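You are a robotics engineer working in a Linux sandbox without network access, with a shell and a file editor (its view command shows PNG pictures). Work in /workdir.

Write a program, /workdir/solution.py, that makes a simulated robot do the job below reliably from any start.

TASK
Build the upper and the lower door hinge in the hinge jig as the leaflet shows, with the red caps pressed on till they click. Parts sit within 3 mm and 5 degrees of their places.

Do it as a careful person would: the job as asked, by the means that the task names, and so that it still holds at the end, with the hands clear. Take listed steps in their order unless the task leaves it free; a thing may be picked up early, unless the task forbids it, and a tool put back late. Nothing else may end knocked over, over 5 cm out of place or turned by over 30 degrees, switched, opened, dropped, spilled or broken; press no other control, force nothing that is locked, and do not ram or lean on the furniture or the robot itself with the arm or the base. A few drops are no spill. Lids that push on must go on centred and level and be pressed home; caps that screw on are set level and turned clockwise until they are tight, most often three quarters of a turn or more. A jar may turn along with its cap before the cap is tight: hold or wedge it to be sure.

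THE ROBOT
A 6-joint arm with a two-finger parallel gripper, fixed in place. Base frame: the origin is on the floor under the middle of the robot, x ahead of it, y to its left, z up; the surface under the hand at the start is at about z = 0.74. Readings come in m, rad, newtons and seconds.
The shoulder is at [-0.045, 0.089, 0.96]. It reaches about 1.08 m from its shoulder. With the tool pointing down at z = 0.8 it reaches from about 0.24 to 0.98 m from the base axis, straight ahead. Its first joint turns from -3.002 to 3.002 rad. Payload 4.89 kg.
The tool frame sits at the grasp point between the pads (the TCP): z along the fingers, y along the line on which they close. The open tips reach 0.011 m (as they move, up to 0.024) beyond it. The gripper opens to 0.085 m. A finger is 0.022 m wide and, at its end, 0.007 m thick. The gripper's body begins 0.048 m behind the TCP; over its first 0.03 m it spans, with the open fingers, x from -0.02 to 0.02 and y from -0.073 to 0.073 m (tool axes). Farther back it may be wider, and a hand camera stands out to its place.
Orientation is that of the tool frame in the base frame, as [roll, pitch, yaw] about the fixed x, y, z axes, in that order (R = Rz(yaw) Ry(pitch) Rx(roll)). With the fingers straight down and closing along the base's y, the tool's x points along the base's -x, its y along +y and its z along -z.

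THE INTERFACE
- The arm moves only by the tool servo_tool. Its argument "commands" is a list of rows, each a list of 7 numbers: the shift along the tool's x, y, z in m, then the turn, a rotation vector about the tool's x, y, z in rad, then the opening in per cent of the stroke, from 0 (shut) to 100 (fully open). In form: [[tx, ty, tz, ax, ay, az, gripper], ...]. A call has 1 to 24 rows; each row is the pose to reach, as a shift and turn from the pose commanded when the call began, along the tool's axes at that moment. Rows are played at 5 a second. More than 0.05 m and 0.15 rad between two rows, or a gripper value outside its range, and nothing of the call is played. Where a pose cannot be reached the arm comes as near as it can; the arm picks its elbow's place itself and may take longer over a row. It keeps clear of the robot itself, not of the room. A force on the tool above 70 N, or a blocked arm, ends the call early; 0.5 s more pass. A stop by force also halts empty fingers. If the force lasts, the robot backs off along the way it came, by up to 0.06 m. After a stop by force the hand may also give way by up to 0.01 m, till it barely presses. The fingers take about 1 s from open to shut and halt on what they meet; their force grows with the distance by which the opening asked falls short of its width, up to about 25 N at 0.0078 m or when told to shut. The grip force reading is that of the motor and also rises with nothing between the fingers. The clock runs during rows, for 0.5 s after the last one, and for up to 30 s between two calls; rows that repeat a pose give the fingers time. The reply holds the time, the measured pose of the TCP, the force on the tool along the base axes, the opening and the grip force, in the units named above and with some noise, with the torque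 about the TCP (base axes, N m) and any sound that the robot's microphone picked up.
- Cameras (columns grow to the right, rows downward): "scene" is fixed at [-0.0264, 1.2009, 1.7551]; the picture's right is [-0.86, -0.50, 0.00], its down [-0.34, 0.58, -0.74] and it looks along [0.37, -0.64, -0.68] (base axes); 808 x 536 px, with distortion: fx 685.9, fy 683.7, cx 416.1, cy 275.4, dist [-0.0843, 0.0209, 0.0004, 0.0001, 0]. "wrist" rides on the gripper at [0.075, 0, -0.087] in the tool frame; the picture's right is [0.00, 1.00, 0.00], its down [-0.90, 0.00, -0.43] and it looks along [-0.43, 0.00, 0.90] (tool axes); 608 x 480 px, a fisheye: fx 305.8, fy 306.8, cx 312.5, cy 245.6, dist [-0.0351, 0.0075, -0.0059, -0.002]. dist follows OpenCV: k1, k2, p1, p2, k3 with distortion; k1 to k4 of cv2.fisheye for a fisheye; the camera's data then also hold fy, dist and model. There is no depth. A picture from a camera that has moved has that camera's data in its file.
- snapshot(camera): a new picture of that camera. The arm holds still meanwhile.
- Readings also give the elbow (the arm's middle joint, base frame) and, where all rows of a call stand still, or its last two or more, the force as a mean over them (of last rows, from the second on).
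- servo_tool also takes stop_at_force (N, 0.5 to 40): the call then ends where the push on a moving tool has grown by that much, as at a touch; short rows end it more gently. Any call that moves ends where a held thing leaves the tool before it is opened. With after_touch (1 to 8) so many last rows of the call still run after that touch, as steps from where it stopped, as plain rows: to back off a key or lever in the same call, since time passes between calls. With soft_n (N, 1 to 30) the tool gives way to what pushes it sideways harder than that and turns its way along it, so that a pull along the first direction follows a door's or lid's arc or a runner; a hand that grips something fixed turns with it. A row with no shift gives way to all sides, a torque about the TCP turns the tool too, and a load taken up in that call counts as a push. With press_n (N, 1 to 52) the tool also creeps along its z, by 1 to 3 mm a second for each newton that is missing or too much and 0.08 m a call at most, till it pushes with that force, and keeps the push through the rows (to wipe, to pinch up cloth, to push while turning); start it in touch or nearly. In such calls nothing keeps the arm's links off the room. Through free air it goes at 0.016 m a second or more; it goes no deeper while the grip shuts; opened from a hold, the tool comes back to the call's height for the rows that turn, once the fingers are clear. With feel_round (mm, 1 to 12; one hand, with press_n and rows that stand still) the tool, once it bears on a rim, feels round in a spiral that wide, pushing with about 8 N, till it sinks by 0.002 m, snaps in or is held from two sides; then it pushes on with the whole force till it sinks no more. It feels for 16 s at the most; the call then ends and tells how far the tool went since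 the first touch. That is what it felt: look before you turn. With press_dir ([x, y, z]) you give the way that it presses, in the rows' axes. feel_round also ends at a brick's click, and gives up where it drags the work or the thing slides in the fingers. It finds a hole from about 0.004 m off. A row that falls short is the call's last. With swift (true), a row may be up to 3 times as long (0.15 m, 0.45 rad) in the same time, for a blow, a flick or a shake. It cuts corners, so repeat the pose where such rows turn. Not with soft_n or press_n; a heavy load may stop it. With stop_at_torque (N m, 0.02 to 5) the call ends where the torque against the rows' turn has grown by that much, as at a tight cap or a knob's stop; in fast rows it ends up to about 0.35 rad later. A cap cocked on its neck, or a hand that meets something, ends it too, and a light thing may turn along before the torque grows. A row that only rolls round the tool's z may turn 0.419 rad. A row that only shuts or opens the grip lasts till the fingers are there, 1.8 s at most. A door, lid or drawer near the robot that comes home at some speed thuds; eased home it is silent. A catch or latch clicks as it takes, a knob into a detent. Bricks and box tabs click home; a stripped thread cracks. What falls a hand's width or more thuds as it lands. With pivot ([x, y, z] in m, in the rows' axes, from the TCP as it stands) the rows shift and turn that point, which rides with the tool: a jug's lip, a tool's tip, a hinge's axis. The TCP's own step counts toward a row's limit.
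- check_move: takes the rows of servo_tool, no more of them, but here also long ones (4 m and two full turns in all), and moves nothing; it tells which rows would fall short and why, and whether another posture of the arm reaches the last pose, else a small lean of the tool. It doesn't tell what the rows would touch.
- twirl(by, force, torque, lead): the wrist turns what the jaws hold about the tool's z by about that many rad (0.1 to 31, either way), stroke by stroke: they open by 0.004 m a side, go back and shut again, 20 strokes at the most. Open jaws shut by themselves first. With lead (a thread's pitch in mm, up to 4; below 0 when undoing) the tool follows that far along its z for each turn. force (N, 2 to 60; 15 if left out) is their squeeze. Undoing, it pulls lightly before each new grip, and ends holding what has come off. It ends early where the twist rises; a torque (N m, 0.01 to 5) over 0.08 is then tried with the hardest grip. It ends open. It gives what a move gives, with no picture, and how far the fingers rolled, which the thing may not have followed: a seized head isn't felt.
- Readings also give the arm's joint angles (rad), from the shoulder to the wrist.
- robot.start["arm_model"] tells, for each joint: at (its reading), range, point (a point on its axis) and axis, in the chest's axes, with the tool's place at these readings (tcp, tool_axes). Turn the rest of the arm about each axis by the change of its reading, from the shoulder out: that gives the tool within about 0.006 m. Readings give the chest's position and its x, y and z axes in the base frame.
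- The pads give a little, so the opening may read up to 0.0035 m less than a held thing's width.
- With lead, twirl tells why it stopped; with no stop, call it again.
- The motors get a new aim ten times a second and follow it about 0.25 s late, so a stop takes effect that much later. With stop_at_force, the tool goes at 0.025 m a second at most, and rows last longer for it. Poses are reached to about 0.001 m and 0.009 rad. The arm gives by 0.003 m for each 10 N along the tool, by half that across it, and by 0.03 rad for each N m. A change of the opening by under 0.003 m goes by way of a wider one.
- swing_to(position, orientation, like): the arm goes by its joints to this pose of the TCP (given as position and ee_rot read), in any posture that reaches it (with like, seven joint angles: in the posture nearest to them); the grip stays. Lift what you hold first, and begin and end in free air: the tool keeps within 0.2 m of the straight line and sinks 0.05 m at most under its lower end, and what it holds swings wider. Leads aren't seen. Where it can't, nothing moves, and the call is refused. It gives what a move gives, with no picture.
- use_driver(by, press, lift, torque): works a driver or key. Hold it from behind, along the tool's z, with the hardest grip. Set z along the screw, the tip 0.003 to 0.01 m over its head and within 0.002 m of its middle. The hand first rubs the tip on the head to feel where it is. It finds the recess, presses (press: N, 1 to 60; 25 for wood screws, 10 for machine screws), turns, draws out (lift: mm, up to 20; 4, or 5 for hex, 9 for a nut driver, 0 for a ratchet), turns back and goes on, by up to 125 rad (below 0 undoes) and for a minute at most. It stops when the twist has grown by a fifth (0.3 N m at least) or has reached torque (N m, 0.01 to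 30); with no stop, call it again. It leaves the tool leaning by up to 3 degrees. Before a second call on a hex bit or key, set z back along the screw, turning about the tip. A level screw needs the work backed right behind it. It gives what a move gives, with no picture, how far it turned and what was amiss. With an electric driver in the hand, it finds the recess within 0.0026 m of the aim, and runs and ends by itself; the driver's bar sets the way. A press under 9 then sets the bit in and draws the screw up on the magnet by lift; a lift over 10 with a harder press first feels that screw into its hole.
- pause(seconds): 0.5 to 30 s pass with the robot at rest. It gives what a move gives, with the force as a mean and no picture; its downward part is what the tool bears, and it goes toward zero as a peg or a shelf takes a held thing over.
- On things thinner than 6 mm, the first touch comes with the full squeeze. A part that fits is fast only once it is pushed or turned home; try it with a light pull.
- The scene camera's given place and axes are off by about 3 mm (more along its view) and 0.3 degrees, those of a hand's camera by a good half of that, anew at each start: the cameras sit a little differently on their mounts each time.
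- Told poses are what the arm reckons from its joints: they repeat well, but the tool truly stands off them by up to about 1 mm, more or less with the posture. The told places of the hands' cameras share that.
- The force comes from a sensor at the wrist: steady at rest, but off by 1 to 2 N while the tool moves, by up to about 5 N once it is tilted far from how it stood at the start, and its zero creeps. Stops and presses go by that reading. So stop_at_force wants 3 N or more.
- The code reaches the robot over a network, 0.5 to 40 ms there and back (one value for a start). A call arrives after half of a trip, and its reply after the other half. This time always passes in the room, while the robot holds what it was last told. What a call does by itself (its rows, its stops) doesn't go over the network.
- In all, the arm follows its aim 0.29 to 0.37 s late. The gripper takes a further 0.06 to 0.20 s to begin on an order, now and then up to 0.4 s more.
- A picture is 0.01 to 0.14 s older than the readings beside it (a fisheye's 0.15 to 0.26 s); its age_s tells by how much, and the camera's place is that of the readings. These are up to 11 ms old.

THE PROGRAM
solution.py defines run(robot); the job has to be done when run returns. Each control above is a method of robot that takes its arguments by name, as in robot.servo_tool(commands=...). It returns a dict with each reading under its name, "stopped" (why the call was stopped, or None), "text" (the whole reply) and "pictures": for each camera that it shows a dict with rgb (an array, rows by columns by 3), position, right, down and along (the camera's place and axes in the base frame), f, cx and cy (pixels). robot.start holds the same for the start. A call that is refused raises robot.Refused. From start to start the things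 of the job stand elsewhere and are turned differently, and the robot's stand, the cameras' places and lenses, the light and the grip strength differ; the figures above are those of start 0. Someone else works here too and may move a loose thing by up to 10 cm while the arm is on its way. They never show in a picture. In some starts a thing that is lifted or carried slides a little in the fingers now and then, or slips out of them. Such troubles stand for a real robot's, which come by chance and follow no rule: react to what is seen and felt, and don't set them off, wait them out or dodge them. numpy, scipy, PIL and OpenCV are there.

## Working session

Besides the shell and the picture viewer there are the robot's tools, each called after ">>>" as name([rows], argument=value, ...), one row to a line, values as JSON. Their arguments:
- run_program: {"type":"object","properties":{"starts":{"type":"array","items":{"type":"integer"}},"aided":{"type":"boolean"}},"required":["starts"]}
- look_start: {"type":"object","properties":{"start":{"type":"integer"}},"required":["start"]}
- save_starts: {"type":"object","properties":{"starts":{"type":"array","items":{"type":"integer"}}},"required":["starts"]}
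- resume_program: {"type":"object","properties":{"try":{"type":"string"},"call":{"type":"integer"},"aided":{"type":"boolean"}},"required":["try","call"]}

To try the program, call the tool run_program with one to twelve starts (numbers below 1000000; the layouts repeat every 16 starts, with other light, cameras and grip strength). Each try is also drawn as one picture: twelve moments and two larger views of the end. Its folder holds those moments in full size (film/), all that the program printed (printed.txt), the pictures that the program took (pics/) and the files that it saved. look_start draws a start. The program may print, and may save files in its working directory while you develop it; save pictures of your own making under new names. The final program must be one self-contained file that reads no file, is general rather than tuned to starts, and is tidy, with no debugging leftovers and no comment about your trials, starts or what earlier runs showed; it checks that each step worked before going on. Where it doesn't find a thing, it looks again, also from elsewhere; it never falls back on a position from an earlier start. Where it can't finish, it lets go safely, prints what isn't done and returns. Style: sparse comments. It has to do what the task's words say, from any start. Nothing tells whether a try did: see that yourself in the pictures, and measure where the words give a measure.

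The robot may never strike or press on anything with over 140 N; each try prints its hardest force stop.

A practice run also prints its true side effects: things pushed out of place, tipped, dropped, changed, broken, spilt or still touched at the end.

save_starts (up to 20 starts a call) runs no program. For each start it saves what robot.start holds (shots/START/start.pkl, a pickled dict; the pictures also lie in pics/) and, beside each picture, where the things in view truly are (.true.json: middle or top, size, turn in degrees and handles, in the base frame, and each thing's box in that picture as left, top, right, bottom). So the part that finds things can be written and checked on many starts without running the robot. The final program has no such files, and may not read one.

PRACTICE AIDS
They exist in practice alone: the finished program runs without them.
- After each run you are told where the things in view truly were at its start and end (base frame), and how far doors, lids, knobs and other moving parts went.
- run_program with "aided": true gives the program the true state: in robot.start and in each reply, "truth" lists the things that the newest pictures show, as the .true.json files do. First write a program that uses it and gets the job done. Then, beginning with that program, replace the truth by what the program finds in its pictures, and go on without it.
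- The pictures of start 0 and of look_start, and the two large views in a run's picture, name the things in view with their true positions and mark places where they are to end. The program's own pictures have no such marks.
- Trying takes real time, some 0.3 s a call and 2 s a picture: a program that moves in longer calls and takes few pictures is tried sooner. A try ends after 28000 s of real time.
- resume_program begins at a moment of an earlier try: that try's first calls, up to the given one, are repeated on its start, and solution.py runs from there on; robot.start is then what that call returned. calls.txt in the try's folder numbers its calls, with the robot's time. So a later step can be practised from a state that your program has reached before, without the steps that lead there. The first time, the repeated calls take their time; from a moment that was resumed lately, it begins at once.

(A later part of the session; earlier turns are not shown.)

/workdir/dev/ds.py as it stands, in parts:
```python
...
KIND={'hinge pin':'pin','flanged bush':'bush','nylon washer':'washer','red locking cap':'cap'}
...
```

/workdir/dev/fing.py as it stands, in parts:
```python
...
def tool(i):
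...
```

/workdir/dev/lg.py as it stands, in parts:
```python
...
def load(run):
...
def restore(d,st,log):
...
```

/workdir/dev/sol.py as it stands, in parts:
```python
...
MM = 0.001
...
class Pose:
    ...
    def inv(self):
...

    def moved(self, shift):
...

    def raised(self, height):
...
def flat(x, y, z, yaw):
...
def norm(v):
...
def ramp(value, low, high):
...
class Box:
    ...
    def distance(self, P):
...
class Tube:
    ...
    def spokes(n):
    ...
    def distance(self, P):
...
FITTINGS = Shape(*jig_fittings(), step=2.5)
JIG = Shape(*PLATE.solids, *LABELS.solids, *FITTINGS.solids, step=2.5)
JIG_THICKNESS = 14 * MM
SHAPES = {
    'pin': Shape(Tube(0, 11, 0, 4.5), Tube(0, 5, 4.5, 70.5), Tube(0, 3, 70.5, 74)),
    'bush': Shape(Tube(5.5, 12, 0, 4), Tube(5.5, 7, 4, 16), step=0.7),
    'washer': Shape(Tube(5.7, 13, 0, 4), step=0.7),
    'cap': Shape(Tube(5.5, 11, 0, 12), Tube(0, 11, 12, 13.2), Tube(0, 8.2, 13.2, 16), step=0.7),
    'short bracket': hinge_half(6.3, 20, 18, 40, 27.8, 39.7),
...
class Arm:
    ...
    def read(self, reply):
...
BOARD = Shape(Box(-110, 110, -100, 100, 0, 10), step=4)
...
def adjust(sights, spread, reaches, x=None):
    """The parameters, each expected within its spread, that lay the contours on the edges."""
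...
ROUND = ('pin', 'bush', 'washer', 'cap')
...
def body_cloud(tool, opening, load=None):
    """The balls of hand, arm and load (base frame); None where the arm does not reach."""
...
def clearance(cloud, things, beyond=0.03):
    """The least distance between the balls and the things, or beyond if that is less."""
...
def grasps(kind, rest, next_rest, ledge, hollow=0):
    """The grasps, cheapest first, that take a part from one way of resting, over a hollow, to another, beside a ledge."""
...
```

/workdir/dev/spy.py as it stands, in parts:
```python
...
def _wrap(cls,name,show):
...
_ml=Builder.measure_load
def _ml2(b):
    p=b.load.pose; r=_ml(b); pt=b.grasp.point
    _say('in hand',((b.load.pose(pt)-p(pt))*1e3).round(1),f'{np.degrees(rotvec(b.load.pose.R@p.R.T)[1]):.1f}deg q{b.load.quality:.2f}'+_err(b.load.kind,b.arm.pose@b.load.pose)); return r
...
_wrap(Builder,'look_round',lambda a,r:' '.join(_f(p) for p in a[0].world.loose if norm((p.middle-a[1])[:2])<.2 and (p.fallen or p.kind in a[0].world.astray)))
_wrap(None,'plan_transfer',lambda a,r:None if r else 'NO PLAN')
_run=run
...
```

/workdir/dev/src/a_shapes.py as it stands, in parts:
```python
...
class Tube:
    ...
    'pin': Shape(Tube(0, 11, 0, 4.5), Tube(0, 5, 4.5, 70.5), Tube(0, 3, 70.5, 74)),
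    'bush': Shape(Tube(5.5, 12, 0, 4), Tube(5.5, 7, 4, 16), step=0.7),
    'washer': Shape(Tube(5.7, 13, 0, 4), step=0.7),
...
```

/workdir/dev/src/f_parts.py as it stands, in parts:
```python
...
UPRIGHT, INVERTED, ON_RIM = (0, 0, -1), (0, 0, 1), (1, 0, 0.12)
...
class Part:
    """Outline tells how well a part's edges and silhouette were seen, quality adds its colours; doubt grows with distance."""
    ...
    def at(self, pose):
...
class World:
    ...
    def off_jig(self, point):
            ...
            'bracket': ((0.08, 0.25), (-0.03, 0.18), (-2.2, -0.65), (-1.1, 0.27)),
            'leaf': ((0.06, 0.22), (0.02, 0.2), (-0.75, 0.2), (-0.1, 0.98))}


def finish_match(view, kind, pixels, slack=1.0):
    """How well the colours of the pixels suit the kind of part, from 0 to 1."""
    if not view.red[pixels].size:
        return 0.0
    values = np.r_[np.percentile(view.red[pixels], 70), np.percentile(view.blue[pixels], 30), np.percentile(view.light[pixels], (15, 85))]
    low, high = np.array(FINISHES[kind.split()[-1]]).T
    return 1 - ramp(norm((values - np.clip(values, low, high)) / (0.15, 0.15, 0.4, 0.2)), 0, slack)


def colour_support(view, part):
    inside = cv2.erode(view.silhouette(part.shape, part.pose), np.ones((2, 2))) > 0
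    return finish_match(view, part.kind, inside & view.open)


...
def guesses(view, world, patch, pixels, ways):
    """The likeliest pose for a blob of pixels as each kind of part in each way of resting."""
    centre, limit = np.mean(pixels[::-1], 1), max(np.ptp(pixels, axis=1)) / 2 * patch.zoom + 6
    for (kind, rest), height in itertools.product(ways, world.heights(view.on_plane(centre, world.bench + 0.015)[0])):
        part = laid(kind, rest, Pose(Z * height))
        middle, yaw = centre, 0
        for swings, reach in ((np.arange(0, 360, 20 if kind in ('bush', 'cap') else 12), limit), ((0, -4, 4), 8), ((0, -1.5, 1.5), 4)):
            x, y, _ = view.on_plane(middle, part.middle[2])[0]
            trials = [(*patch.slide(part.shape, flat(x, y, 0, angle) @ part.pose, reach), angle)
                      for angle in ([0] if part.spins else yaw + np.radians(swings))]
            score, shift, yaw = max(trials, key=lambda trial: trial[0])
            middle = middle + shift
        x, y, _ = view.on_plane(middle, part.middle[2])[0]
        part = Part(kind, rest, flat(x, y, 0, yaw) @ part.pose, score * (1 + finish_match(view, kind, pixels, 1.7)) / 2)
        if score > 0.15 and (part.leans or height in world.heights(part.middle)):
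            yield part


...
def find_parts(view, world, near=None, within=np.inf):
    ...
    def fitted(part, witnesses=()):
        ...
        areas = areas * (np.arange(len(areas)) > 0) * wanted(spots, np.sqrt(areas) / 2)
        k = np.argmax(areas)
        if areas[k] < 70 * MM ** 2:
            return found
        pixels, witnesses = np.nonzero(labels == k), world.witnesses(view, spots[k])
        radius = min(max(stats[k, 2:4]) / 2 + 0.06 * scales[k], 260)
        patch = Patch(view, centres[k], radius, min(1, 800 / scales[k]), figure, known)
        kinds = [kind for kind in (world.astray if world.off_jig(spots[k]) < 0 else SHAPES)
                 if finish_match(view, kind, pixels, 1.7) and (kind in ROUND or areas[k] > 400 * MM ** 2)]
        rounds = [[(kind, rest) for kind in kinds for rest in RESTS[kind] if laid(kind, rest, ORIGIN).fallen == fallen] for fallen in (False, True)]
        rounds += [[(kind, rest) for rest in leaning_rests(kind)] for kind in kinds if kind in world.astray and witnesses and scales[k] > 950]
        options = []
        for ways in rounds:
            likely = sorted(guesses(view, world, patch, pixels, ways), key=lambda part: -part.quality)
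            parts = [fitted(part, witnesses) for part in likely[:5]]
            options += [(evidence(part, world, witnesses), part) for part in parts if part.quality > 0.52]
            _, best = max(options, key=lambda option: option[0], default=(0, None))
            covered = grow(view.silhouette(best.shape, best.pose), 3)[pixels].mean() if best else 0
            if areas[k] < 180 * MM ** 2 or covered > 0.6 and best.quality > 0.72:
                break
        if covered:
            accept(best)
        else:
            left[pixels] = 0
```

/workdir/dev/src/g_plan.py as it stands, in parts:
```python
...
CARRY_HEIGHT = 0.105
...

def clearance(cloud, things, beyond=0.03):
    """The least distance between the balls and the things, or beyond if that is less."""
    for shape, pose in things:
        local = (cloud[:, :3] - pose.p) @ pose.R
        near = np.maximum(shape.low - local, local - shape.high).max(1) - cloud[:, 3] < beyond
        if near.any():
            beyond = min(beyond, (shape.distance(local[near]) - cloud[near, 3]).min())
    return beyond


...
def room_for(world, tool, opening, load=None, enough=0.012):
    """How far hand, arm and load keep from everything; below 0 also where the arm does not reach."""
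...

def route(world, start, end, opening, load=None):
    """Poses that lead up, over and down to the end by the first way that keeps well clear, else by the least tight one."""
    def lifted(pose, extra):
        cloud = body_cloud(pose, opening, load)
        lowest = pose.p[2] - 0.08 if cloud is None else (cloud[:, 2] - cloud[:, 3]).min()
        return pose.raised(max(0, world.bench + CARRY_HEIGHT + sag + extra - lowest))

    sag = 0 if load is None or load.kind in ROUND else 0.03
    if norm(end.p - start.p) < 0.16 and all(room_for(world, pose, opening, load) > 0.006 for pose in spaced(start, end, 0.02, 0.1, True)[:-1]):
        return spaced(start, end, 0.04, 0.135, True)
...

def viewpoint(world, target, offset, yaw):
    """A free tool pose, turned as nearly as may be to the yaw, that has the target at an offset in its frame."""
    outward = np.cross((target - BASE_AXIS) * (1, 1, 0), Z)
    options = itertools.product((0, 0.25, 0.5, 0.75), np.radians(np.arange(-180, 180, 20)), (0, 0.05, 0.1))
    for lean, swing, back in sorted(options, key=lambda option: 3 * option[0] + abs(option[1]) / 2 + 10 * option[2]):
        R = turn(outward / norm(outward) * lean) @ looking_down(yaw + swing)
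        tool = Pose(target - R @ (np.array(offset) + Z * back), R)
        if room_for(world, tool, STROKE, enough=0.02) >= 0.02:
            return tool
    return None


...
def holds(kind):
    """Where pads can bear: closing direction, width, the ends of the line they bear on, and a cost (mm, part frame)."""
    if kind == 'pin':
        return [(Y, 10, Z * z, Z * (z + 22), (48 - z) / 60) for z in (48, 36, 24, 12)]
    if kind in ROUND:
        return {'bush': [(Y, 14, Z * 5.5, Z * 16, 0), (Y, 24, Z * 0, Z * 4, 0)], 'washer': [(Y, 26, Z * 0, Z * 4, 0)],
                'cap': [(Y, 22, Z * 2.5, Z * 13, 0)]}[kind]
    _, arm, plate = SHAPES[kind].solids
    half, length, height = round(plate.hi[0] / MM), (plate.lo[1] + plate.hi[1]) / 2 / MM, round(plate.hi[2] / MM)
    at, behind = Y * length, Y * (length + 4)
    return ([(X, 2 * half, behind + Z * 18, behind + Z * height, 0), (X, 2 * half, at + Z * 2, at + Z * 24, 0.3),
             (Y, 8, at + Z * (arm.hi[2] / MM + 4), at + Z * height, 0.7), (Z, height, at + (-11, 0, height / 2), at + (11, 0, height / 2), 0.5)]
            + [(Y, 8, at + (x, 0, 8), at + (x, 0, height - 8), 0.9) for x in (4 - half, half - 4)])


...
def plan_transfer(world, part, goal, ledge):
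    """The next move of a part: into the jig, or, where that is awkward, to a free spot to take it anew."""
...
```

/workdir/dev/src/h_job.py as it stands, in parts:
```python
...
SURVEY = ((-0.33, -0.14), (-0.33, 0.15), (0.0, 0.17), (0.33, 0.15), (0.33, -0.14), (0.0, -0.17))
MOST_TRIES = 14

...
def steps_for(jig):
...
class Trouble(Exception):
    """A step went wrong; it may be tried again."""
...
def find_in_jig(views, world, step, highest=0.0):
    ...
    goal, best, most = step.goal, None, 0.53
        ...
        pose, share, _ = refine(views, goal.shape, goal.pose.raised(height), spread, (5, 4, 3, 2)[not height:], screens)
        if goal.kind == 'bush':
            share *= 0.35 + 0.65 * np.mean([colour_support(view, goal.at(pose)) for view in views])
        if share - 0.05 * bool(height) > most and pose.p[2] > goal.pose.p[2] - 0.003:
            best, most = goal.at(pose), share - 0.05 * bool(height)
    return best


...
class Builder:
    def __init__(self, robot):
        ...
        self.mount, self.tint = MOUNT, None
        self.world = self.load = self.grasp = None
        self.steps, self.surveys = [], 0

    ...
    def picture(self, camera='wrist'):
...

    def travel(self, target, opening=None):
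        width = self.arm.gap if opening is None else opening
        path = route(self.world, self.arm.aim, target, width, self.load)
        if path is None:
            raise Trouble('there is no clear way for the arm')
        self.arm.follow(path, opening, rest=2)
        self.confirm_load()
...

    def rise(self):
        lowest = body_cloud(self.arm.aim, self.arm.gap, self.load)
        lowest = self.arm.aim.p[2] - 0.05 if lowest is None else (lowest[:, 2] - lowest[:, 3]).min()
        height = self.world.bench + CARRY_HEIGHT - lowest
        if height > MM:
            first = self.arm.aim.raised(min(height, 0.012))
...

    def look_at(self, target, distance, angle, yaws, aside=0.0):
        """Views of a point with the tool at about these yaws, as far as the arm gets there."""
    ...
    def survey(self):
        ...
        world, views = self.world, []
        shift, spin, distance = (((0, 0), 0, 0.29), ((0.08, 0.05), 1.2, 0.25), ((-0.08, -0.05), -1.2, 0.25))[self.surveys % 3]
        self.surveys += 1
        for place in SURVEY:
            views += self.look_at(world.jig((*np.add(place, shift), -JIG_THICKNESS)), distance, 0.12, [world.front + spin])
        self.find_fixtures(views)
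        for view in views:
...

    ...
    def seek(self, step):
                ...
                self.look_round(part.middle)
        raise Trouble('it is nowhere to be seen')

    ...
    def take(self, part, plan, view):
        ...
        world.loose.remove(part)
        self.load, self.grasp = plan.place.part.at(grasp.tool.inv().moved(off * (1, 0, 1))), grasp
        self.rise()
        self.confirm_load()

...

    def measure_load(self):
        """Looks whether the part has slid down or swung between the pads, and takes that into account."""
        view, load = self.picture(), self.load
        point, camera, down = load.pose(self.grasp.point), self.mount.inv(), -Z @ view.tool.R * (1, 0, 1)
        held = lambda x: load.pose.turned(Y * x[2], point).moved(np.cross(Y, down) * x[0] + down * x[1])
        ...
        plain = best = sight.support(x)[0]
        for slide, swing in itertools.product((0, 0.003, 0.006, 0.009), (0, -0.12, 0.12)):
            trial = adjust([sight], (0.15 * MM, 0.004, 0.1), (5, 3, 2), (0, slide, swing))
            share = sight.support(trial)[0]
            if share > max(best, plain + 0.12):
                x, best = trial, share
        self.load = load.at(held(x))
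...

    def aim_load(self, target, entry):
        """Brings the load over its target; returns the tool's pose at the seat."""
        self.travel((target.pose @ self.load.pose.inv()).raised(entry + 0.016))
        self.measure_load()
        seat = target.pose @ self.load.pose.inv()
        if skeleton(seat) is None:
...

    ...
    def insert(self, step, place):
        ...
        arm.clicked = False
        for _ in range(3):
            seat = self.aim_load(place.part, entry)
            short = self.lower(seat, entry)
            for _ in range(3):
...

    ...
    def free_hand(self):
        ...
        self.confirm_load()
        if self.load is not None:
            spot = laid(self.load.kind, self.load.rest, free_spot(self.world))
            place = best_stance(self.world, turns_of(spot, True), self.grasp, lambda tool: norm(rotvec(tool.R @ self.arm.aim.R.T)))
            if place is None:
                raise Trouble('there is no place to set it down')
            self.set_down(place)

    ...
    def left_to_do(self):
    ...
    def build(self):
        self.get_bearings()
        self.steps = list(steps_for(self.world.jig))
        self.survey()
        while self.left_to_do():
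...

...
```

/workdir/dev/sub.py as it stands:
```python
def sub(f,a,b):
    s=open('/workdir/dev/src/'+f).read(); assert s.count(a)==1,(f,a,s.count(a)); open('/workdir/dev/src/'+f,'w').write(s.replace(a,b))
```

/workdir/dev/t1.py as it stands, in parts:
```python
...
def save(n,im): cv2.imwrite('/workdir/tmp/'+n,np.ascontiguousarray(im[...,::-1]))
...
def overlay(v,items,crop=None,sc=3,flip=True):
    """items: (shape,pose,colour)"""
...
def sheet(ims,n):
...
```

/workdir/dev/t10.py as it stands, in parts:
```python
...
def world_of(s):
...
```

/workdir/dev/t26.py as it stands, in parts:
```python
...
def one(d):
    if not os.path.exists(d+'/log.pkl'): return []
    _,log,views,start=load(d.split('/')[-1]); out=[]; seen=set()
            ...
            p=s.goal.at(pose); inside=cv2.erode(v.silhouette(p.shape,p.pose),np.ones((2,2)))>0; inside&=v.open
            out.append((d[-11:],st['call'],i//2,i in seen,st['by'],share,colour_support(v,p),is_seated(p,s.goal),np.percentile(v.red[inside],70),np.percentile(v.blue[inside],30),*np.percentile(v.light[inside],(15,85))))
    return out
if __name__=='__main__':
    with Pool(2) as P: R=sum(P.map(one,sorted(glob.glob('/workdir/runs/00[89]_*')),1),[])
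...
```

View /workdir/tmp/a.png

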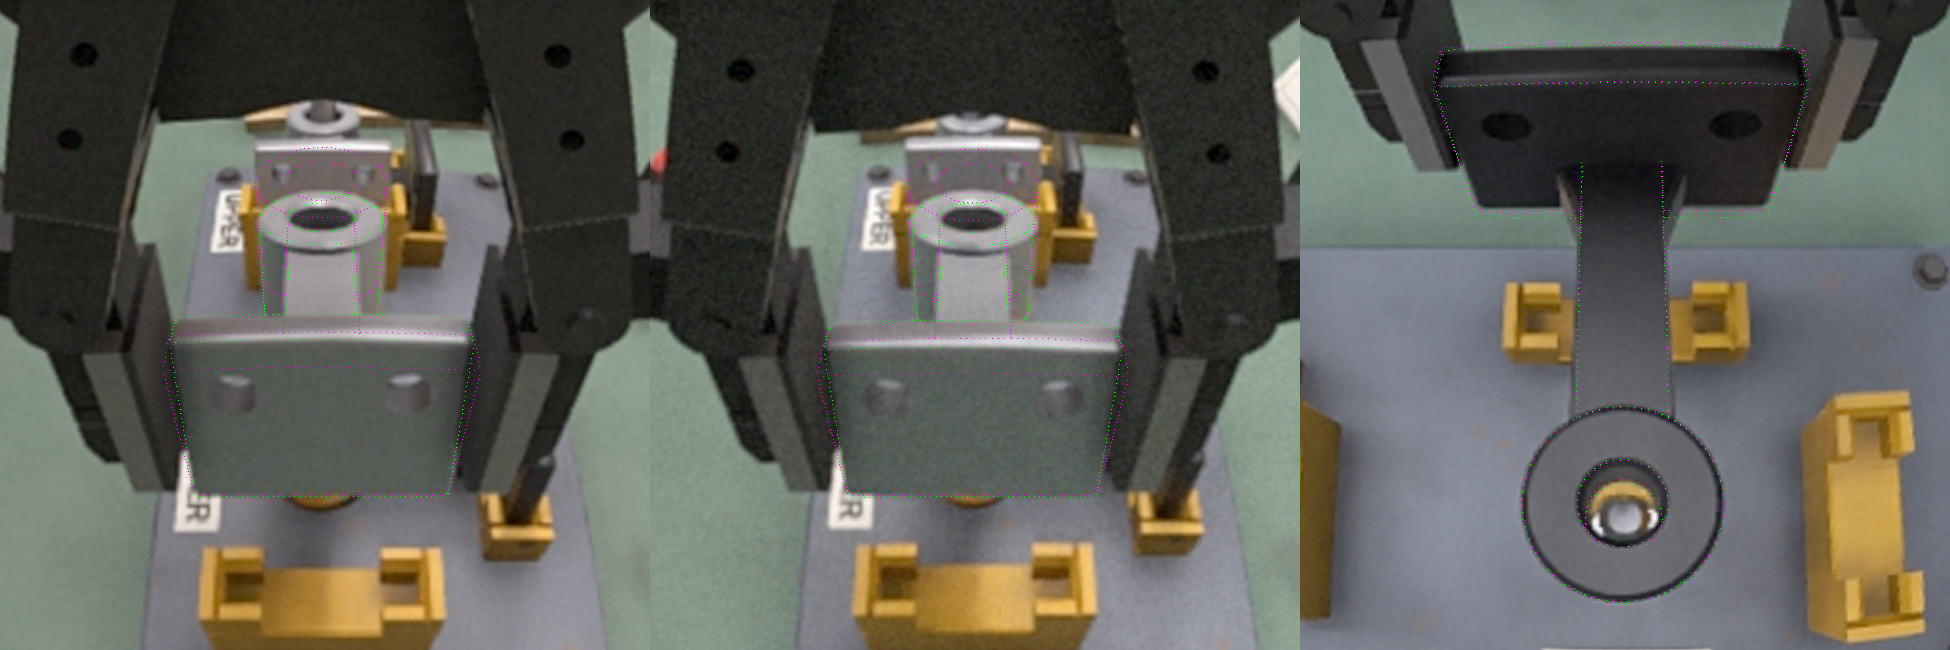

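```bash
cd /workdir/dev && python - <<'E'
from sub import sub
sub('h_job.py',"""        for slide, swing in itertools.product((0, 0.003, 0.006, 0.009), (0, -0.12, 0.12)):
            trial = adjust([sight], (0.15 * MM, 0.004, 0.1), (5, 3, 2), (0, slide, swing))
""","""        swings = [(0, 0)] + list(itertools.product((-0.2, -0.1, 0.1, 0.2), np.array([0, -0.4, 0.4]) * load.shape.radius))
        for slide, (swing, lever) in itertools.product((0, 0.003, 0.006, 0.009), swings):
            spread = 0.15 * MM + abs(swing * lever) / 3, 0.004, 0.1 + abs(swing) / 2
            trial = adjust([sight], spread, (5, 3, 2), (swing * lever, slide, swing))
""")
sub('g_plan.py',"""    at, behind = Y * length, Y * (length + 4)
    return ([(X, 2 * half, behind + Z * 18, behind + Z * height, 0), (X, 2 * half, at + Z * 2, at + Z * 24, 0.3),
             (Y, 8, at + Z * (arm.hi[2] / MM + 4), at + Z * height, 0.7), (Z, height, at + (-11, 0, height / 2), at + (11, 0, height / 2), 0.5)]
            + [(Y, 8, at + (x, 0, 8), at + (x, 0, height - 8), 0.9) for x in (4 - half, half - 4)])
""","""    at, behind, ridge = Y * length, Y * (length + 4), Z * arm.hi[2] / MM
    balanced = [(X, 14, Y * 33 + ridge - Z * 8, Y * 33 + ridge + Z * 2, -0.3)] if kind.startswith('long') else []
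    return (balanced + [(X, 2 * half, behind + Z * 18, behind + Z * height, 0), (X, 2 * half, at + Z * 2, at + Z * 24, 0.3),
                        (Y, 8, at + ridge + Z * 4, at + Z * height, 0.7), (Z, height, at + (-11, 0, height / 2), at + (11, 0, height / 2), 0.5)]
            + [(Y, 8, at + (x, 0, 8), at + (x, 0, height - 8), 0.9) for x in (4 - half, half - 4)])
""")
sub('f_parts.py',"""def finish_match(view, kind, pixels, slack=1.0):
""","""STRICT, LENIENT, BY_HUE = (0.15, 0.15, 0.4, 0.2), (0.255, 0.255, 0.68, 0.34), (0.2, 0.1, np.inf, np.inf)


def finish_match(view, kind, pixels, slack):
""")
sub('f_parts.py',"""0.2), (-0.75, 0.2), (-0.1, 0.98))}


STRICT""","""0.2), (-0.75, 0.2), (-0.1, 0.98))}
STRICT""")
sub('f_parts.py',"return 1 - ramp(norm((values - np.clip(values, low, high)) / (0.15, 0.15, 0.4, 0.2)), 0, slack)","return 1 - ramp(norm((values - np.clip(values, low, high)) / slack), 0, 1)")
sub('f_parts.py',"def colour_support(view, part):","def colour_support(view, part, slack=STRICT):")
sub('f_parts.py',"return finish_match(view, part.kind, inside & view.open)","return finish_match(view, part.kind, inside & view.open, slack)")
sub('f_parts.py',"finish_match(view, kind, pixels, 1.7)) / 2)","finish_match(view, kind, pixels, LENIENT)) / 2)")
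sub('f_parts.py',"if finish_match(view, kind, pixels, 1.7) and","if finish_match(view, kind, pixels, LENIENT) and")
sub('h_job.py',"""        if goal.kind == 'bush':
            share *= 0.35 + 0.65 * np.mean([colour_support(view, goal.at(pose)) for view in views])
""","""        if goal.kind in ('bush', 'washer', 'cap'):
            share *= 0.35 + 0.65 * np.mean([colour_support(view, goal.at(pose), BY_HUE) for view in views])
""")
E
python build.py; sed -i 's/share,colour_support(v,p),/share,colour_support(v,p,BY_HUE),/' t26.py; python t26.py | grep -E "^(bush|washer|cap)"; cat > t30.py <<'E'
"""measure_load on recorded views against the truth"""
from ds import *
import os,time,types
from multiprocessing import Pool
cv2.setNumThreads(1)
def one(d):
    if not os.path.exists(d+'/log.pkl'): return []
    _,log,views,start=load(d.split('/')[-1]); out=[]
    for st in views:
        if st['by']!='_ml2' and st['by']!='measure_load' or not st['load']: continue
        v,w=restore(d,st,log); kind,p,R,pt=st['load']; part=Part(kind,UPRIGHT,Pose(p,R))
        b=types.SimpleNamespace(picture=lambda:v,load=part,grasp=types.SimpleNamespace(point=pt),mount=Pose(*st['mount']))
        t=time.process_time(); Builder.measure_load(b); t=time.process_time()-t
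        T=[x for x in log[st['call']-1][2].get('truth',[]) if KIND.get(x['name'],x['name'].replace('hinge ',''))==kind]
        if not T: continue
        e=[]
        for l in(part,b.load):
            P=v.tool@l.pose; m=P(l.shape.middle); x=min(T,key=lambda x:norm(x['centre']-m)); e.append([*(x['centre']-m)*1e3,x['tilt']-np.degrees(np.arccos(np.clip(P.R[2,2],-1,1)))])
        out.append((d[-11:],st['call'],kind,t,np.array(e)))
    return out
if __name__=='__main__':
    with Pool(2) as P: R=sum(P.map(one,sorted(glob.glob(f'/workdir/runs/{sys.argv[1]}_*')),1),[])
    np.set_printoptions(linewidth=200,suppress=True); print(len(R),'time',np.percentile([r[3] for r in R],(50,100)))
    for r in R:
        e=r[4]
        if abs(e[:,3]).max()>2 or norm(e[0,:3]-e[1,:3])>1.5 or norm(e[1,:3])>3: print(*r[:3],e[0].round(1),e[1].round(1))
E
python t30.py '00[89]'; python t10.py | tail -22 | cut -c1-200
```

```text
bush True 91 share [0.56 0.6  0.68 0.87 0.9 ] col [1. 1. 1. 1. 1.] prod [0.56 0.6  0.68 0.87 0.9 ] blue [-0.87 -0.68 -0.16]
bush False 92 share [0.16 0.18 0.46 0.61 0.75] col [0.   0.   0.   0.61 1.  ] prod [0.   0.   0.11 0.3  0.46] blue [-0.1   0.1   0.15]
bush True 97 share [0.68 0.72 0.86 0.93 0.94] col [0.9 1.  1.  1.  1. ] prod [0.   0.71 0.86 0.93 0.94] blue [-0.67 -0.58 -0.13]
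bush False 90 share [0.15 0.27 0.48 0.87 0.94] col [0. 0. 0. 0. 0.] prod [0.   0.   0.14 0.2  0.22] blue [0.06 0.12 0.17]
washer True 66 share [0.56 0.59 0.75 0.84 0.89] col [1. 1. 1. 1. 1.] prod [0.56 0.59 0.75 0.84 0.89] blue [0.04 0.07 0.12]
washer False 96 share [0.28 0.31 0.46 0.57 0.88] col [0.   0.   0.   0.   0.28] prod [0.1  0.11 0.16 0.2  0.31] blue [-0.65 -0.57 -0.12]
cap True 67 share [0.71 0.76 0.85 0.95 0.96] col [1. 1. 1. 1. 1.] prod [0.71 0.76 0.85 0.95 0.96] blue [-0.06  0.    0.08]
cap False 66 share [0.14 0.18 0.29 0.43 0.55] col [0. 0. 0. 0. 0.] prod [0.   0.06 0.1  0.15 0.19] blue [-0.22  0.04  0.12]
252 time [0.43125659 0.7298042 ]
008_start32 101 bush [-0.6 -0.3 -0.1 -0.2] [-2.1 -0.3  2.1 -2.6]
008_start32 117 bush [-1.2  0.3 -0.4  0.7] [-2.6  0.3  2.4 -1.9]
008_start33 82 short bracket [-0.  -0.3  0.4 -0.1] [-0.5  0.2  1.9 -3.9]
008_start33 133 bush [-0.  -0.   0.7  0.6] [-1.2  1.1  3.  -2.3]
008_start34 105 long bracket [-0.3  0.5 -0.9 -0.3] [ 0.2  0.5  0.7 -2.3]
008_start34 281 washer [-0.1  0.1  1.   2.8] [-1.   0.1  0.7  2.9]
008_start35 108 bush [-0.6 -0.3 -0.5 -0.3] [ -1.8  -0.3   0.7 -12.2]
008_start35 123 bush [-0.9 -0.3 -1.  -0.3] [-2.6 -0.3  1.5 -1.5]
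008_start36 108 bush [-0.6  0.3 -3.4  0.5] [-1.6  0.3  2.3 -2.2]
008_start37 63 short bracket [-0.5  0.3 -0.9  1.7] [-1.   0.3  1.7  0.9]
008_start37 97 bush [-1.1  0.2  0.8 -0.1] [-1.3  0.2  2.  -5.2]
008_start37 129 short leaf [ 0.6 -0.   0.7 -0.4] [ 0.6 -2.3  2.4 -0.1]
008_start37 163 bush [ -4.5  -0.4   5.3 -62.7] [ -4.2  -0.4  17.1 -47.3]
008_start38 105 bush [ 0.4 -0.6 -0.2 -0.3] [-0.1 -0.6  0.5 -5.5]
008_start47 97 bush [-0.2 -0.1  0.6 -0.1] [ -1.4   1.1   2.  -11.7]
008_start47 112 bush [-0.   0.6 -0.8  0.8] [-1.1  1.7  2.   0.1]
009_start51 141 long leaf [ 0.4  0.4 -5.6 10.9] [ 0.4 -1.5  3.5 -0.8]
009_start55 83 long bracket [ 0.4 -0.5 -1.1 -0.1] [ 0.6 -0.5 -1.2 -3.7]
009_start55 99 bush [0.3 0.2 0.3 0.7] [-1.   0.2  2.4 -1.7]
009_start55 115 bush [ 0.1  0.6  0.2 -0.3] [-1.5  0.6  2.8 -3.3]
009_start56 105 bush [-0.4  0.3  0.1  0.6] [-2.   0.4  2.4 -0.6]
009_start56 170 bush [ -3.1  -0.2  -6.9 -84.8] [ -2.4  -0.2   5.2 -79.3]
009_start56 207 bush [-0.2  0.2  0.  -3. ] [-0.4  0.2  0.5 -2.8]
009_start56 302 bush [ -1.7   0.2  -0.2 -11.8] [-0.5  0.2  0.8 -8.9]
009_start58 109 bush [ 1.2 -0.2  1.2  0.9] [-0.3 -0.2  3.8 -1.5]
009_start62 62 short bracket [ 0.1 -0.3  0.2 -0.3] [-0.6 -0.3  1.6 -0.3]
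009_start62 143 long leaf [ 1.  -0.5 -6.2 10.9] [ 1.  -2.4  2.4  0.4]
0 16.2 pin c0.0 w10 l0/0 o14 15 | pin c0.0 w10 l0/0 o14 14 | short bracket c0.2 w56 l0/0 o14 33 | long bracket c-0.2 w14 l0/0 o14 14 | bush c0.0 w14 l0/0 o14 8 | bush c0.0 w14 l0/0 o14 14 | short leaf
1 21.8 short bracket>spot c1.5 w56 l23/23 o14 20
2 15.7 
3 14.0 pin c2.5 w10 l45/50 o14 26
4 14.6 washer c1.1 w26 l8/8 o14 10
5 18.2 
6 16.4 
7 14.4 
8 10.4 
9 15.3 
10 14.2 
11 16.6 
12 15.0 
13 16.6 
14 11.4 
15 16.0 
```

```bash
cd /workdir/dev && cat > t31.py <<'E'
from lg import *
ims=[]
for a in sys.argv[1:]:
    run,c=a.split(':'); d,log,views,start=load(run); st=[v for v in views if v['call']==int(c)][0]; v,w=restore(d,st,log)
    kind,p,R,pt=st['load']; part=Part(kind,UPRIGHT,Pose(p,R))
    ims.append(overlay(v,[(part.shape,v.tool@part.pose,(255,0,255))],48,6))
save('a.png',sheet(ims,3))
E
python t31.py 009_start55:99 008_start47:97 008_start36:108
```

```text
(no output)
```

View /workdir/tmp/a.png

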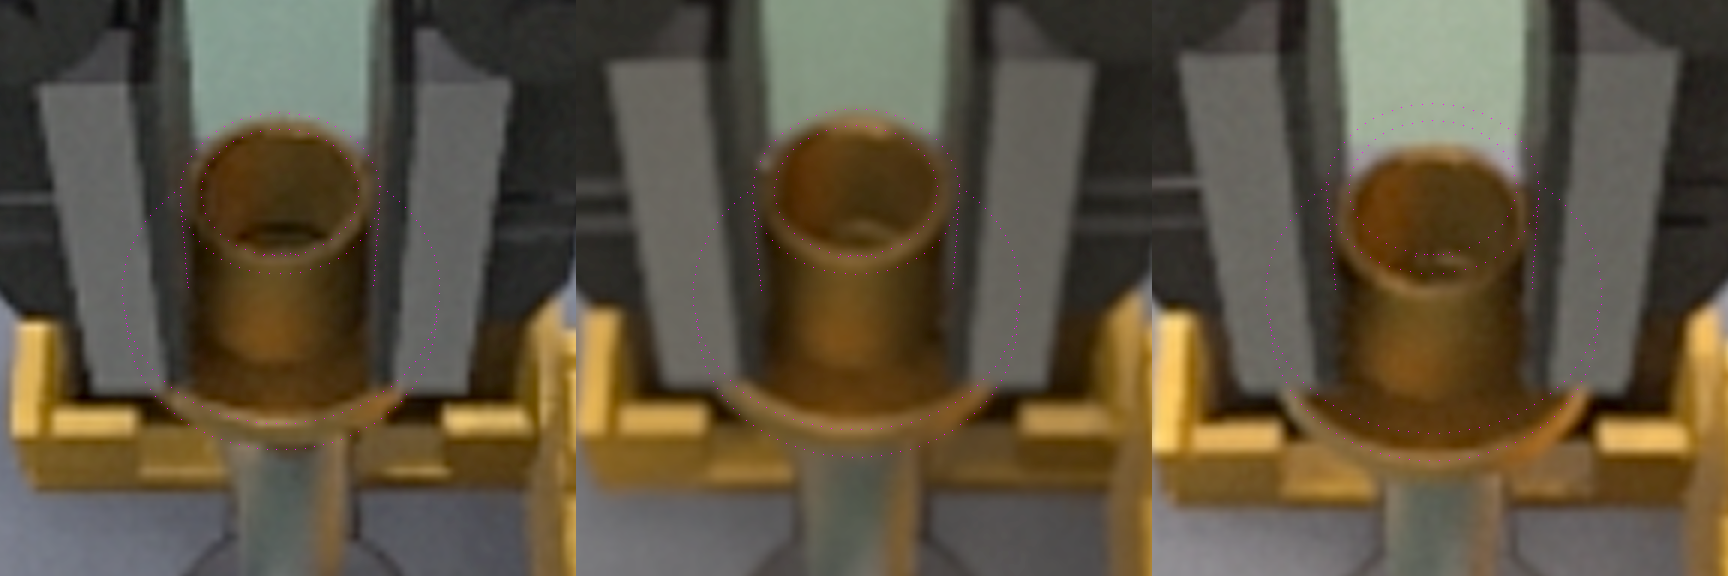

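```bash
cd /workdir/dev && python - <<'E'
from sub import sub
sub('a_shapes.py',"Tube(5.5, 7, 4, 16)","Tube(5.5, 6.7, 4, 16)")
sub('h_job.py',"""        swings = [(0, 0)] + list(itertools.product((-0.2, -0.1, 0.1, 0.2), np.array([0, -0.4, 0.4]) * load.shape.radius))
""","""        swings = [(0, 0), *itertools.product((-0.2, -0.1, 0.1, 0.2), [0] if load.kind in ROUND else [0, -0.02, 0.02])]
""")
sub('h_job.py',"""            if share > max(best, plain + 0.12):
""","""            if share > max(best, plain + 0.12) and (abs(trial[1]) > 0.0028 or abs(trial[2]) > 0.08):
""")
E
python build.py; python t30.py '00[89]'; python t10.py | head -1 | tr '|' '\n'
```

```text
252 time [0.19007687 0.86623026]
008_start33 82 short bracket [-0.  -0.3  0.4 -0.1] [-0.5  0.2  1.9 -3.8]
008_start34 281 washer [-0.1  0.1  1.   2.8] [-1.   0.1  0.7  2.9]
008_start36 108 bush [-0.6  0.3 -3.4  0.5] [-0.7  0.3  0.5  0.1]
008_start37 63 short bracket [-0.5  0.3 -0.9  1.7] [-1.   0.3  1.7  0.9]
008_start37 129 short leaf [ 0.6 -0.   0.7 -0.4] [ 0.6 -3.   3.8 -3.7]
008_start37 163 bush [ -4.5  -0.4   5.3 -62.7] [ -4.5  -0.4   5.4 -62.8]
009_start51 141 long leaf [ 0.4  0.4 -5.6 10.9] [ 0.4 -1.3  3.1 -0.6]
009_start56 170 bush [ -3.1  -0.2  -6.9 -84.8] [ -2.9  -0.2  -6.9 -84.8]
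009_start56 207 bush [-0.2  0.2  0.  -3. ] [-0.3  0.2  0.5 -2.6]
009_start56 302 bush [ -1.7   0.2  -0.2 -11.8] [ -1.    0.2  -0.1 -11.8]
009_start62 62 short bracket [ 0.1 -0.3  0.2 -0.3] [-0.6 -0.3  1.6 -0.3]
009_start62 143 long leaf [ 1.  -0.5 -6.2 10.9] [ 1.  -2.5  2.7  0.2]
0 18.7 pin c0.0 w10 l0/0 o14 15 
 pin c0.0 w10 l0/0 o14 14 
 short bracket c0.2 w56 l0/0 o14 33 
 long bracket c-0.2 w14 l0/0 o14 14 
 bush c0.0 w14 l0/0 o14 8 
 bush c0.0 w14 l0/0 o14 14 
 short leaf c0.2 w48 l0/0 o14 14 
 long leaf c0.3 w14 l8/8 o14 26 
 bush c0.7 w24 l0/0 o14 8 
 bush c0.6 w24 l0/0 o14 10 
 washer c0.8 w26 l0/0 o14 10 
 washer c0.8 w26 l0/0 o14 13 
 cap c0.0 w22 l0/0 o14 9 
 cap c0.0 w22 l0/0 o14 9
```

```bash
cd /workdir/dev && cat t10.py && python - <<'E'
from t1 import *
np.set_printoptions(suppress=True,precision=1)
for k in('long leaf','long bracket'):
    for g in grasps(k,UPRIGHT,UPRIGHT,0)[:6]:
        c=body_cloud(flat(.6,.1,.74,0)@g.tool,g.width+.014); P=Pose((.6,.1,.74))
        print(k,round(g.cost,2),g.width,g.tool.p*1e3,g.tool.R[:,0],clearance(c,[(SHAPES[k],P)])*1e3,clearance(body_cloud(P@g.tool,g.width+.001),[(SHAPES[k],P)])*1e3)
E
```

```text
from t1 import *
from t8 import truth_pose
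import json,time,sys,glob
def world_of(s):
    d=pickle.load(open(f'../shots/{s}/start.pkl','rb')); sv=View(d['pictures']['scene'])
    J,q=find_jig([sv])
    if s==8: J=J@flat(0.065,0.035,0,np.pi)
    W=World(J); W.board,_=find_board([sv],J); W.leaflet,_=find_leaflet([sv],J)
    T=[]
    for c in ('scene','wrist'):
        for x in json.load(open(f'../shots/{s}/pics/000_{c}.true.json'))['things']:
            if not any(x['centre']==y['centre'] for y in T): T.append(x)
    for x in T:
        k,P=truth_pose(x)
        if x['name']=='peg board': W.board=flat(*x['centre'][:2],.74,np.radians(x['yaw']))
        if k is None: continue
        rest=RESTS[k][{0:0,180:1}.get(x['tilt'],1)]
        P=flat(*x['centre'][:2],max(.74,x['foot_top_z'][0]),np.radians(x['yaw']-90*(x['tilt']==95)))@lie(k,rest)
        W.loose.append(Part(k,rest,P))
    return W,tool_of(d)
def lean(t): return round(np.degrees(np.arccos(np.clip(-t.R[2,2],-1,1))))
if __name__=='__main__':
  for s in map(int,sys.argv[1:] or range(16)):
    W,tool=world_of(s); out=[]; t0=time.time()
    for name,goal,ledge in goals(W.jig):
        c=sorted([p for p in W.loose if p.kind==goal.kind],key=lambda p:p.rest!=goal.rest)
        if not c: out.append(name[:6]+':none'); W.built.append(goal); continue
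        p=c[0]
        for k in range(3):
            pl=plan_transfer(W,p,goal,ledge)
            if pl is None: out.append(f'{name}:NOPLAN'); break
            W.loose.remove(p)
            load=Part(p.kind,p.rest,pl.grasp.tool.inv())
            r=route(W,pl.pick.tool.raised(.03),pl.place.tool.raised(.085),pl.grasp.width,load)
            if pl.cost>1 or not pl.into_jig or r is None or s==0: out.append(f"{p.kind}{'' if pl.into_jig else '>spot'} c{pl.cost:.1f} w{pl.grasp.width*1e3:.0f} l{lean(pl.pick.tool)}/{lean(pl.place.tool)} o{(pl.pick.opening-pl.grasp.width)*1e3:.0f} {'NOROUTE' if r is None else len(r)}")
            if pl.into_jig: break
            p=pl.place.part; W.loose.append(p)
        W.built.append(goal)
    print(s,round(time.time()-t0,1),' | '.join(out))
long leaf -0.3 0.014 [ 0.  33.  32.9] [-0.  1.  0.] 7.300000000000012 0.799999999999951
long leaf -0.3 0.014 [ 0.  33.  32.9] [ 0. -1.  0.] 7.300000000000012 0.799999999999951
long leaf 0.0 0.048 [ 0.  64.  35.9] [-0.  1.  0.] 7.200000000000026 0.6999999999999645
long leaf 0.0 0.048 [ 0.  64.  35.9] [ 0. -1.  0.] 7.200000000000026 0.6999999999999645
long leaf 0.01 0.014 [ 0.  34.6 32.8] [ 0.   1.  -0.1] 7.300000000000012 0.799999999999951
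long leaf 0.01 0.014 [ 0.  31.4 32.8] [-0.   1.   0.1] 7.300000000000012 0.799999999999951
long bracket -0.3 0.014 [ 0.  33.  26.9] [-0.  1.  0.] 3.932795580803638 0.799999999999951
long bracket -0.3 0.014 [ 0.  33.  26.9] [ 0. -1.  0.] 3.932795580803638 0.799999999999951
long bracket 0.0 0.056 [ 0.  64.  36.4] [-0.  1.  0.] 7.2000000000000295 0.699999999999968
long bracket 0.0 0.056 [ 0.  64.  36.4] [ 0. -1.  0.] 7.2000000000000295 0.699999999999968
long bracket 0.01 0.014 [ 0.  34.6 26.8] [ 0.   1.  -0.1] 0.48735397907979233 0.5436250172030157
long bracket 0.01 0.014 [ 0.  31.4 26.8] [-0.   1.   0.1] 7.300000000000012 0.799999999999951
```

```bash
cd /workdir/dev && python - <<'E'
from sub import sub
sub('g_plan.py',"def route(world, start, end, opening, load=None):","def route(world, start, end, opening, load=None, height=CARRY_HEIGHT):")
sub('g_plan.py',"""        cloud = body_cloud(pose, opening, load)
        lowest = pose.p[2] - 0.08 if cloud is None else (cloud[:, 2] - cloud[:, 3]).min()
        return pose.raised(max(0, world.bench + CARRY_HEIGHT + sag + extra - lowest))

    sag = 0 if load is None or load.kind in ROUND else 0.03
""","""        return pose.raised(max(0, world.bench + height + sag + extra - underside(pose, opening, load)))

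    sag = 0 if load is None or load.kind in ROUND else 0.015
""")
sub('g_plan.py',"""def clearance(cloud""","""def underside(tool, opening, load=None):
    cloud = body_cloud(tool, opening, load)
    return tool.p[2] - 0.06 if cloud is None else (cloud[:, 2] - cloud[:, 3]).min()


def clearance(cloud""")
sub('g_plan.py',"""def viewpoint(""","""def porch(world, start, end, opening, load, height):
    \"\"\"A free pose beside the jig by way of which a load passes over as little of the work as may be, or None.\"\"\"
    def exposure(pose):
        legs = [np.linspace(a(load.middle), b(load.middle), 25) for a, b in ((start, pose), (pose, end))]
        beside = [FITTINGS.distance(world.jig.inv()(leg) * (1, 1, 0) + Z * MM) - load.shape.radius for leg in legs]
        return sum(norm(leg[-1] - leg[0]) * (1 + 5 * ramp(room, 0.035, 0.01).mean()) for leg, room in zip(legs, beside))

    low = end.raised(min(0, world.bench + height + 0.015 * (load.kind not in ROUND) - underside(end, opening, load)))
    poses = [low.moved(way * distance) for way in Tube.spokes(16) for distance in (0.09, 0.12, 0.15)]
    for pose in sorted((pose for pose in poses if world.off_jig(pose(load.middle)) > 0.01), key=exposure)[:12]:
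        if all(room_for(world, pose.raised(up), opening, load) >= 0.012 for up in (0, 0.04, 0.08)):
            return pose
    return None


def viewpoint(""")
sub('h_job.py',"""    def travel(self, target, opening=None):
        width = self.arm.gap if opening is None else opening
        path = route(self.world, self.arm.aim, target, width, self.load)
        if path is None:
""","""    def carry_height(self):
        \"\"\"Loads are carried low: just clear of the tallest part that is still to be fitted.\"\"\"
        if self.load is None or self.world.off_jig(self.arm.aim.p) < 0.02:
            return CARRY_HEIGHT
        return min(CARRY_HEIGHT, 0.035 + max([0.016] + [step.goal.shape.high[2] for step in self.left_to_do()[1:]]))

    def travel(self, target, opening=None):
        world, start, height = self.world, self.arm.aim, self.carry_height()
        hand = self.arm.gap if opening is None else opening, self.load
        onto_jig = self.load is not None and world.off_jig(target.p) < 0.02 < world.off_jig(start.p)
        stop = porch(world, start, target, *hand, height) if onto_jig else None
        legs = stop and [route(world, start, stop, *hand, height), route(world, stop, target, *hand)]
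        path = legs[0] + [stop] + legs[1] if legs and all(legs) else route(world, start, target, *hand, CARRY_HEIGHT if onto_jig else height)
        if path is None:
""")
sub('h_job.py',"""        lowest = body_cloud(self.arm.aim, self.arm.gap, self.load)
        lowest = self.arm.aim.p[2] - 0.05 if lowest is None else (lowest[:, 2] - lowest[:, 3]).min()
        height = self.world.bench + CARRY_HEIGHT - lowest
""","""        height = self.world.bench + self.carry_height() - underside(self.arm.aim, self.arm.gap, self.load)
""")
sub('h_job.py',"""MOST_TRIES = 14""","""SURVEY_STYLES = ((1, 0, 0.29), (0.6, -1.2, 0.25), (1.4, 1.2, 0.25), (1.15, 2.4, 0.22))
MOST_TRIES = 14""")
sub('h_job.py',"""        shift, spin, distance = (((0, 0), 0, 0.29), ((0.08, 0.05), 1.2, 0.25), ((-0.08, -0.05), -1.2, 0.25))[self.surveys % 3]
        self.surveys += 1
        for place in SURVEY:
            views += self.look_at(world.jig((*np.add(place, shift), -JIG_THICKNESS)), distance, 0.12, [world.front + spin])
""","""        spread, spin, distance = SURVEY_STYLES[self.surveys % len(SURVEY_STYLES)]
        self.surveys += 1
        for x, y in SURVEY:
            views += self.look_at(world.jig((spread * x, spread * y, -JIG_THICKNESS)), distance, 0.12, [world.front + spin])
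""")
sub('h_job.py',"""        raise Trouble('it is nowhere to be seen')""","""        step.tries += 3
        raise Trouble('it is nowhere to be seen')""")
sub('h_job.py',"""        self.load, self.grasp = plan.place.part.at(grasp.tool.inv().moved(off * (1, 0, 1))), grasp
""","""        self.load = self.as_gripped = plan.place.part.at(grasp.tool.inv().moved(off * (1, 0, 1)))
        self.grasp = grasp
""")
sub('h_job.py',"self.world = self.load = self.grasp = None","self.world = self.load = self.as_gripped = self.grasp = None")
sub('h_job.py',"""    def measure_load(self):
        \"\"\"Looks whether the part has slid down or swung between the pads, and takes that into account.\"\"\"
        view, load = self.picture(), self.load
""","""    def measure_load(self, margin):
        \"\"\"Looks whether the part has slid or swung between the pads; such a reading has to fit better by a margin.\"\"\"
        view, load = self.picture(), self.as_gripped
""")
sub('h_job.py',"plain + 0.12)","plain + margin)")
sub('h_job.py',"def aim_load(self, target, entry):","def aim_load(self, target, entry, margin=0.12):")
sub('h_job.py',"        self.measure_load()\n","        self.measure_load(margin)\n")
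sub('h_job.py',"""        for _ in range(3):
            seat = self.aim_load(place.part, entry)
""","""        for margin in (0.12, 0.04, 1):
            seat = self.aim_load(place.part, entry, margin)
""")
sub('h_job.py',"""                if self.load is not None:
                    raise
""","""                if self.load is not None:
                    raise
            if step.goal in world.built:
                world.astray &= {part.kind for part in world.loose if part.leans or world.off_jig(part.middle) < 0.03}
""")
sub('h_job.py',"""        self.steps = list(steps_for(self.world.jig))
""","""        world, self.steps = self.world, list(steps_for(self.world.jig))
""")
sub('f_parts.py',"for part in parts if part.quality > 0.52]","for part in parts\n                        if part.quality > (0.58 if part.fallen and part.kind != 'pin' else 0.52)]")
s=open('spy.py').read()
s=s.replace("def _ml2(b):\n    p=b.load.pose; r=_ml(b);","def _ml2(b,m):\n    p=b.as_gripped.pose; r=_ml(b,m);")
s=s.replace("_wrap(None,'plan_transfer'","_wrap(None,'porch',lambda a,r:None if r else 'NO PORCH')\n_wrap(None,'plan_transfer'")
open('spy.py','w').write(s)
s=open('t30.py').read().replace("load=part,grasp","load=part,as_gripped=part,grasp").replace("Builder.measure_load(b)","Builder.measure_load(b,.12)"); open('t30.py','w').write(s)
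E
python build.py spy.py; cat > t32.py <<'E'
"""draw the carry paths on the layouts"""
from t10 import *
import types
ims=[]
for s in map(int,sys.argv[1:]):
    W,tool=world_of(s); im=np.full((420,560,3),255,np.uint8); J=W.jig.inv()
    px=lambda P:np.int32((J(P)[...,:2]*(1,-1)+(.5,.42))*520)
    for sh,po in [(JIG,W.jig),(BOARD,W.board)]+[(p.shape,p.pose) for p in W.loose]:
        for q in px(po(sh.points)): cv2.circle(im,tuple(map(int,q)),0,(0,0,0))
    b=Builder.__new__(Builder); b.world=W; b.steps=list(steps_for(W.jig)); b.confirm_load=lambda:None; out=[]
    for st in b.steps:
        goal=st.goal; p=sorted([p for p in W.loose if p.kind==goal.kind],key=lambda p:p.rest!=goal.rest)[:1]
        if p:
            p=p[0]; pl=plan_transfer(W,p,goal,st.ledge); W.loose.remove(p)
            if pl.into_jig:
                b.load=pl.place.part.at(pl.grasp.tool.inv()); got=[]; over=pl.place.tool.raised(st.entry+.016)
                b.arm=types.SimpleNamespace(aim=pl.pick.tool,gap=pl.grasp.width,follow=lambda path,*a,**k:got.extend(path),stopped=None,pose=over)
                b.arm.aim=pl.pick.tool.raised(W.bench+b.carry_height()-underside(pl.pick.tool,b.arm.gap,b.load)); t=time.time(); b.travel(over); t=time.time()-t
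                path=[b.arm.aim]+got; H=[underside(q,b.arm.gap,b.load)-W.bench for q in path]; P=px(np.array([q(b.load.middle) for q in path]))
                for a,c,h in zip(P,P[1:],H[1:]): cv2.line(im,tuple(map(int,a)),tuple(map(int,c)),(0,170,0) if h<.06 else (0,0,255) if h<.1 else (255,0,0),1,cv2.LINE_AA)
                out.append(f'{len(got)}/{min(room_for(W,q,b.arm.gap,b.load) for q in got[:-1])*1e3:.0f}/{t:.1f}')
        W.built.append(goal)
    print(s,*out); ims.append(im)
save('a.png',sheet(ims,3))
E
python t32.py 0 3 7 8 12 15
```

```text
0 15/12/0.1 15/12/0.1 34/12/0.2 13/12/0.1 7/12/0.1 14/12/0.1 14/12/0.1 27/12/0.1 8/12/0.1 11/12/0.1 10/7/0.1 15/12/0.1 8/12/0.1 9/12/0.1
3 8/12/0.1 26/12/0.1 15/12/0.1 17/12/0.1 7/12/0.1 5/12/0.1 7/12/0.1 23/12/0.1 9/12/0.1 13/12/0.1 11/7/0.1 22/12/0.2 12/7/0.1 8/11/0.1
7 13/12/0.1 7/8/0.1 30/12/0.1 25/12/0.2 7/12/0.1 10/12/0.1 17/12/0.1 22/12/0.1 11/12/0.1 11/12/0.1 12/7/0.1 20/12/0.1 12/9/0.1 11/12/0.1
8 13/12/0.1 15/12/0.1 12/12/0.1 15/12/0.1 11/12/0.1 10/12/0.1 15/12/0.1 26/12/0.1 7/12/0.1 11/12/0.1 9/8/0.1 19/12/0.2 7/8/0.1 8/11/0.1
12 13/12/0.1 21/12/0.1 16/12/0.1 10/11/0.1 11/12/0.1 8/12/0.1 26/12/0.1 22/12/0.1 8/12/0.1 12/12/0.1 10/7/0.1 20/12/0.2 9/10/0.1 9/11/0.1
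15 12/12/0.1 20/12/0.1 16/12/0.1 14/11/0.1 6/12/0.1 14/12/0.1 17/12/0.1 9/12/0.1 11/12/0.1 11/12/0.1 12/7/0.1 15/12/0.1 10/7/0.1 20/12/0.2
```

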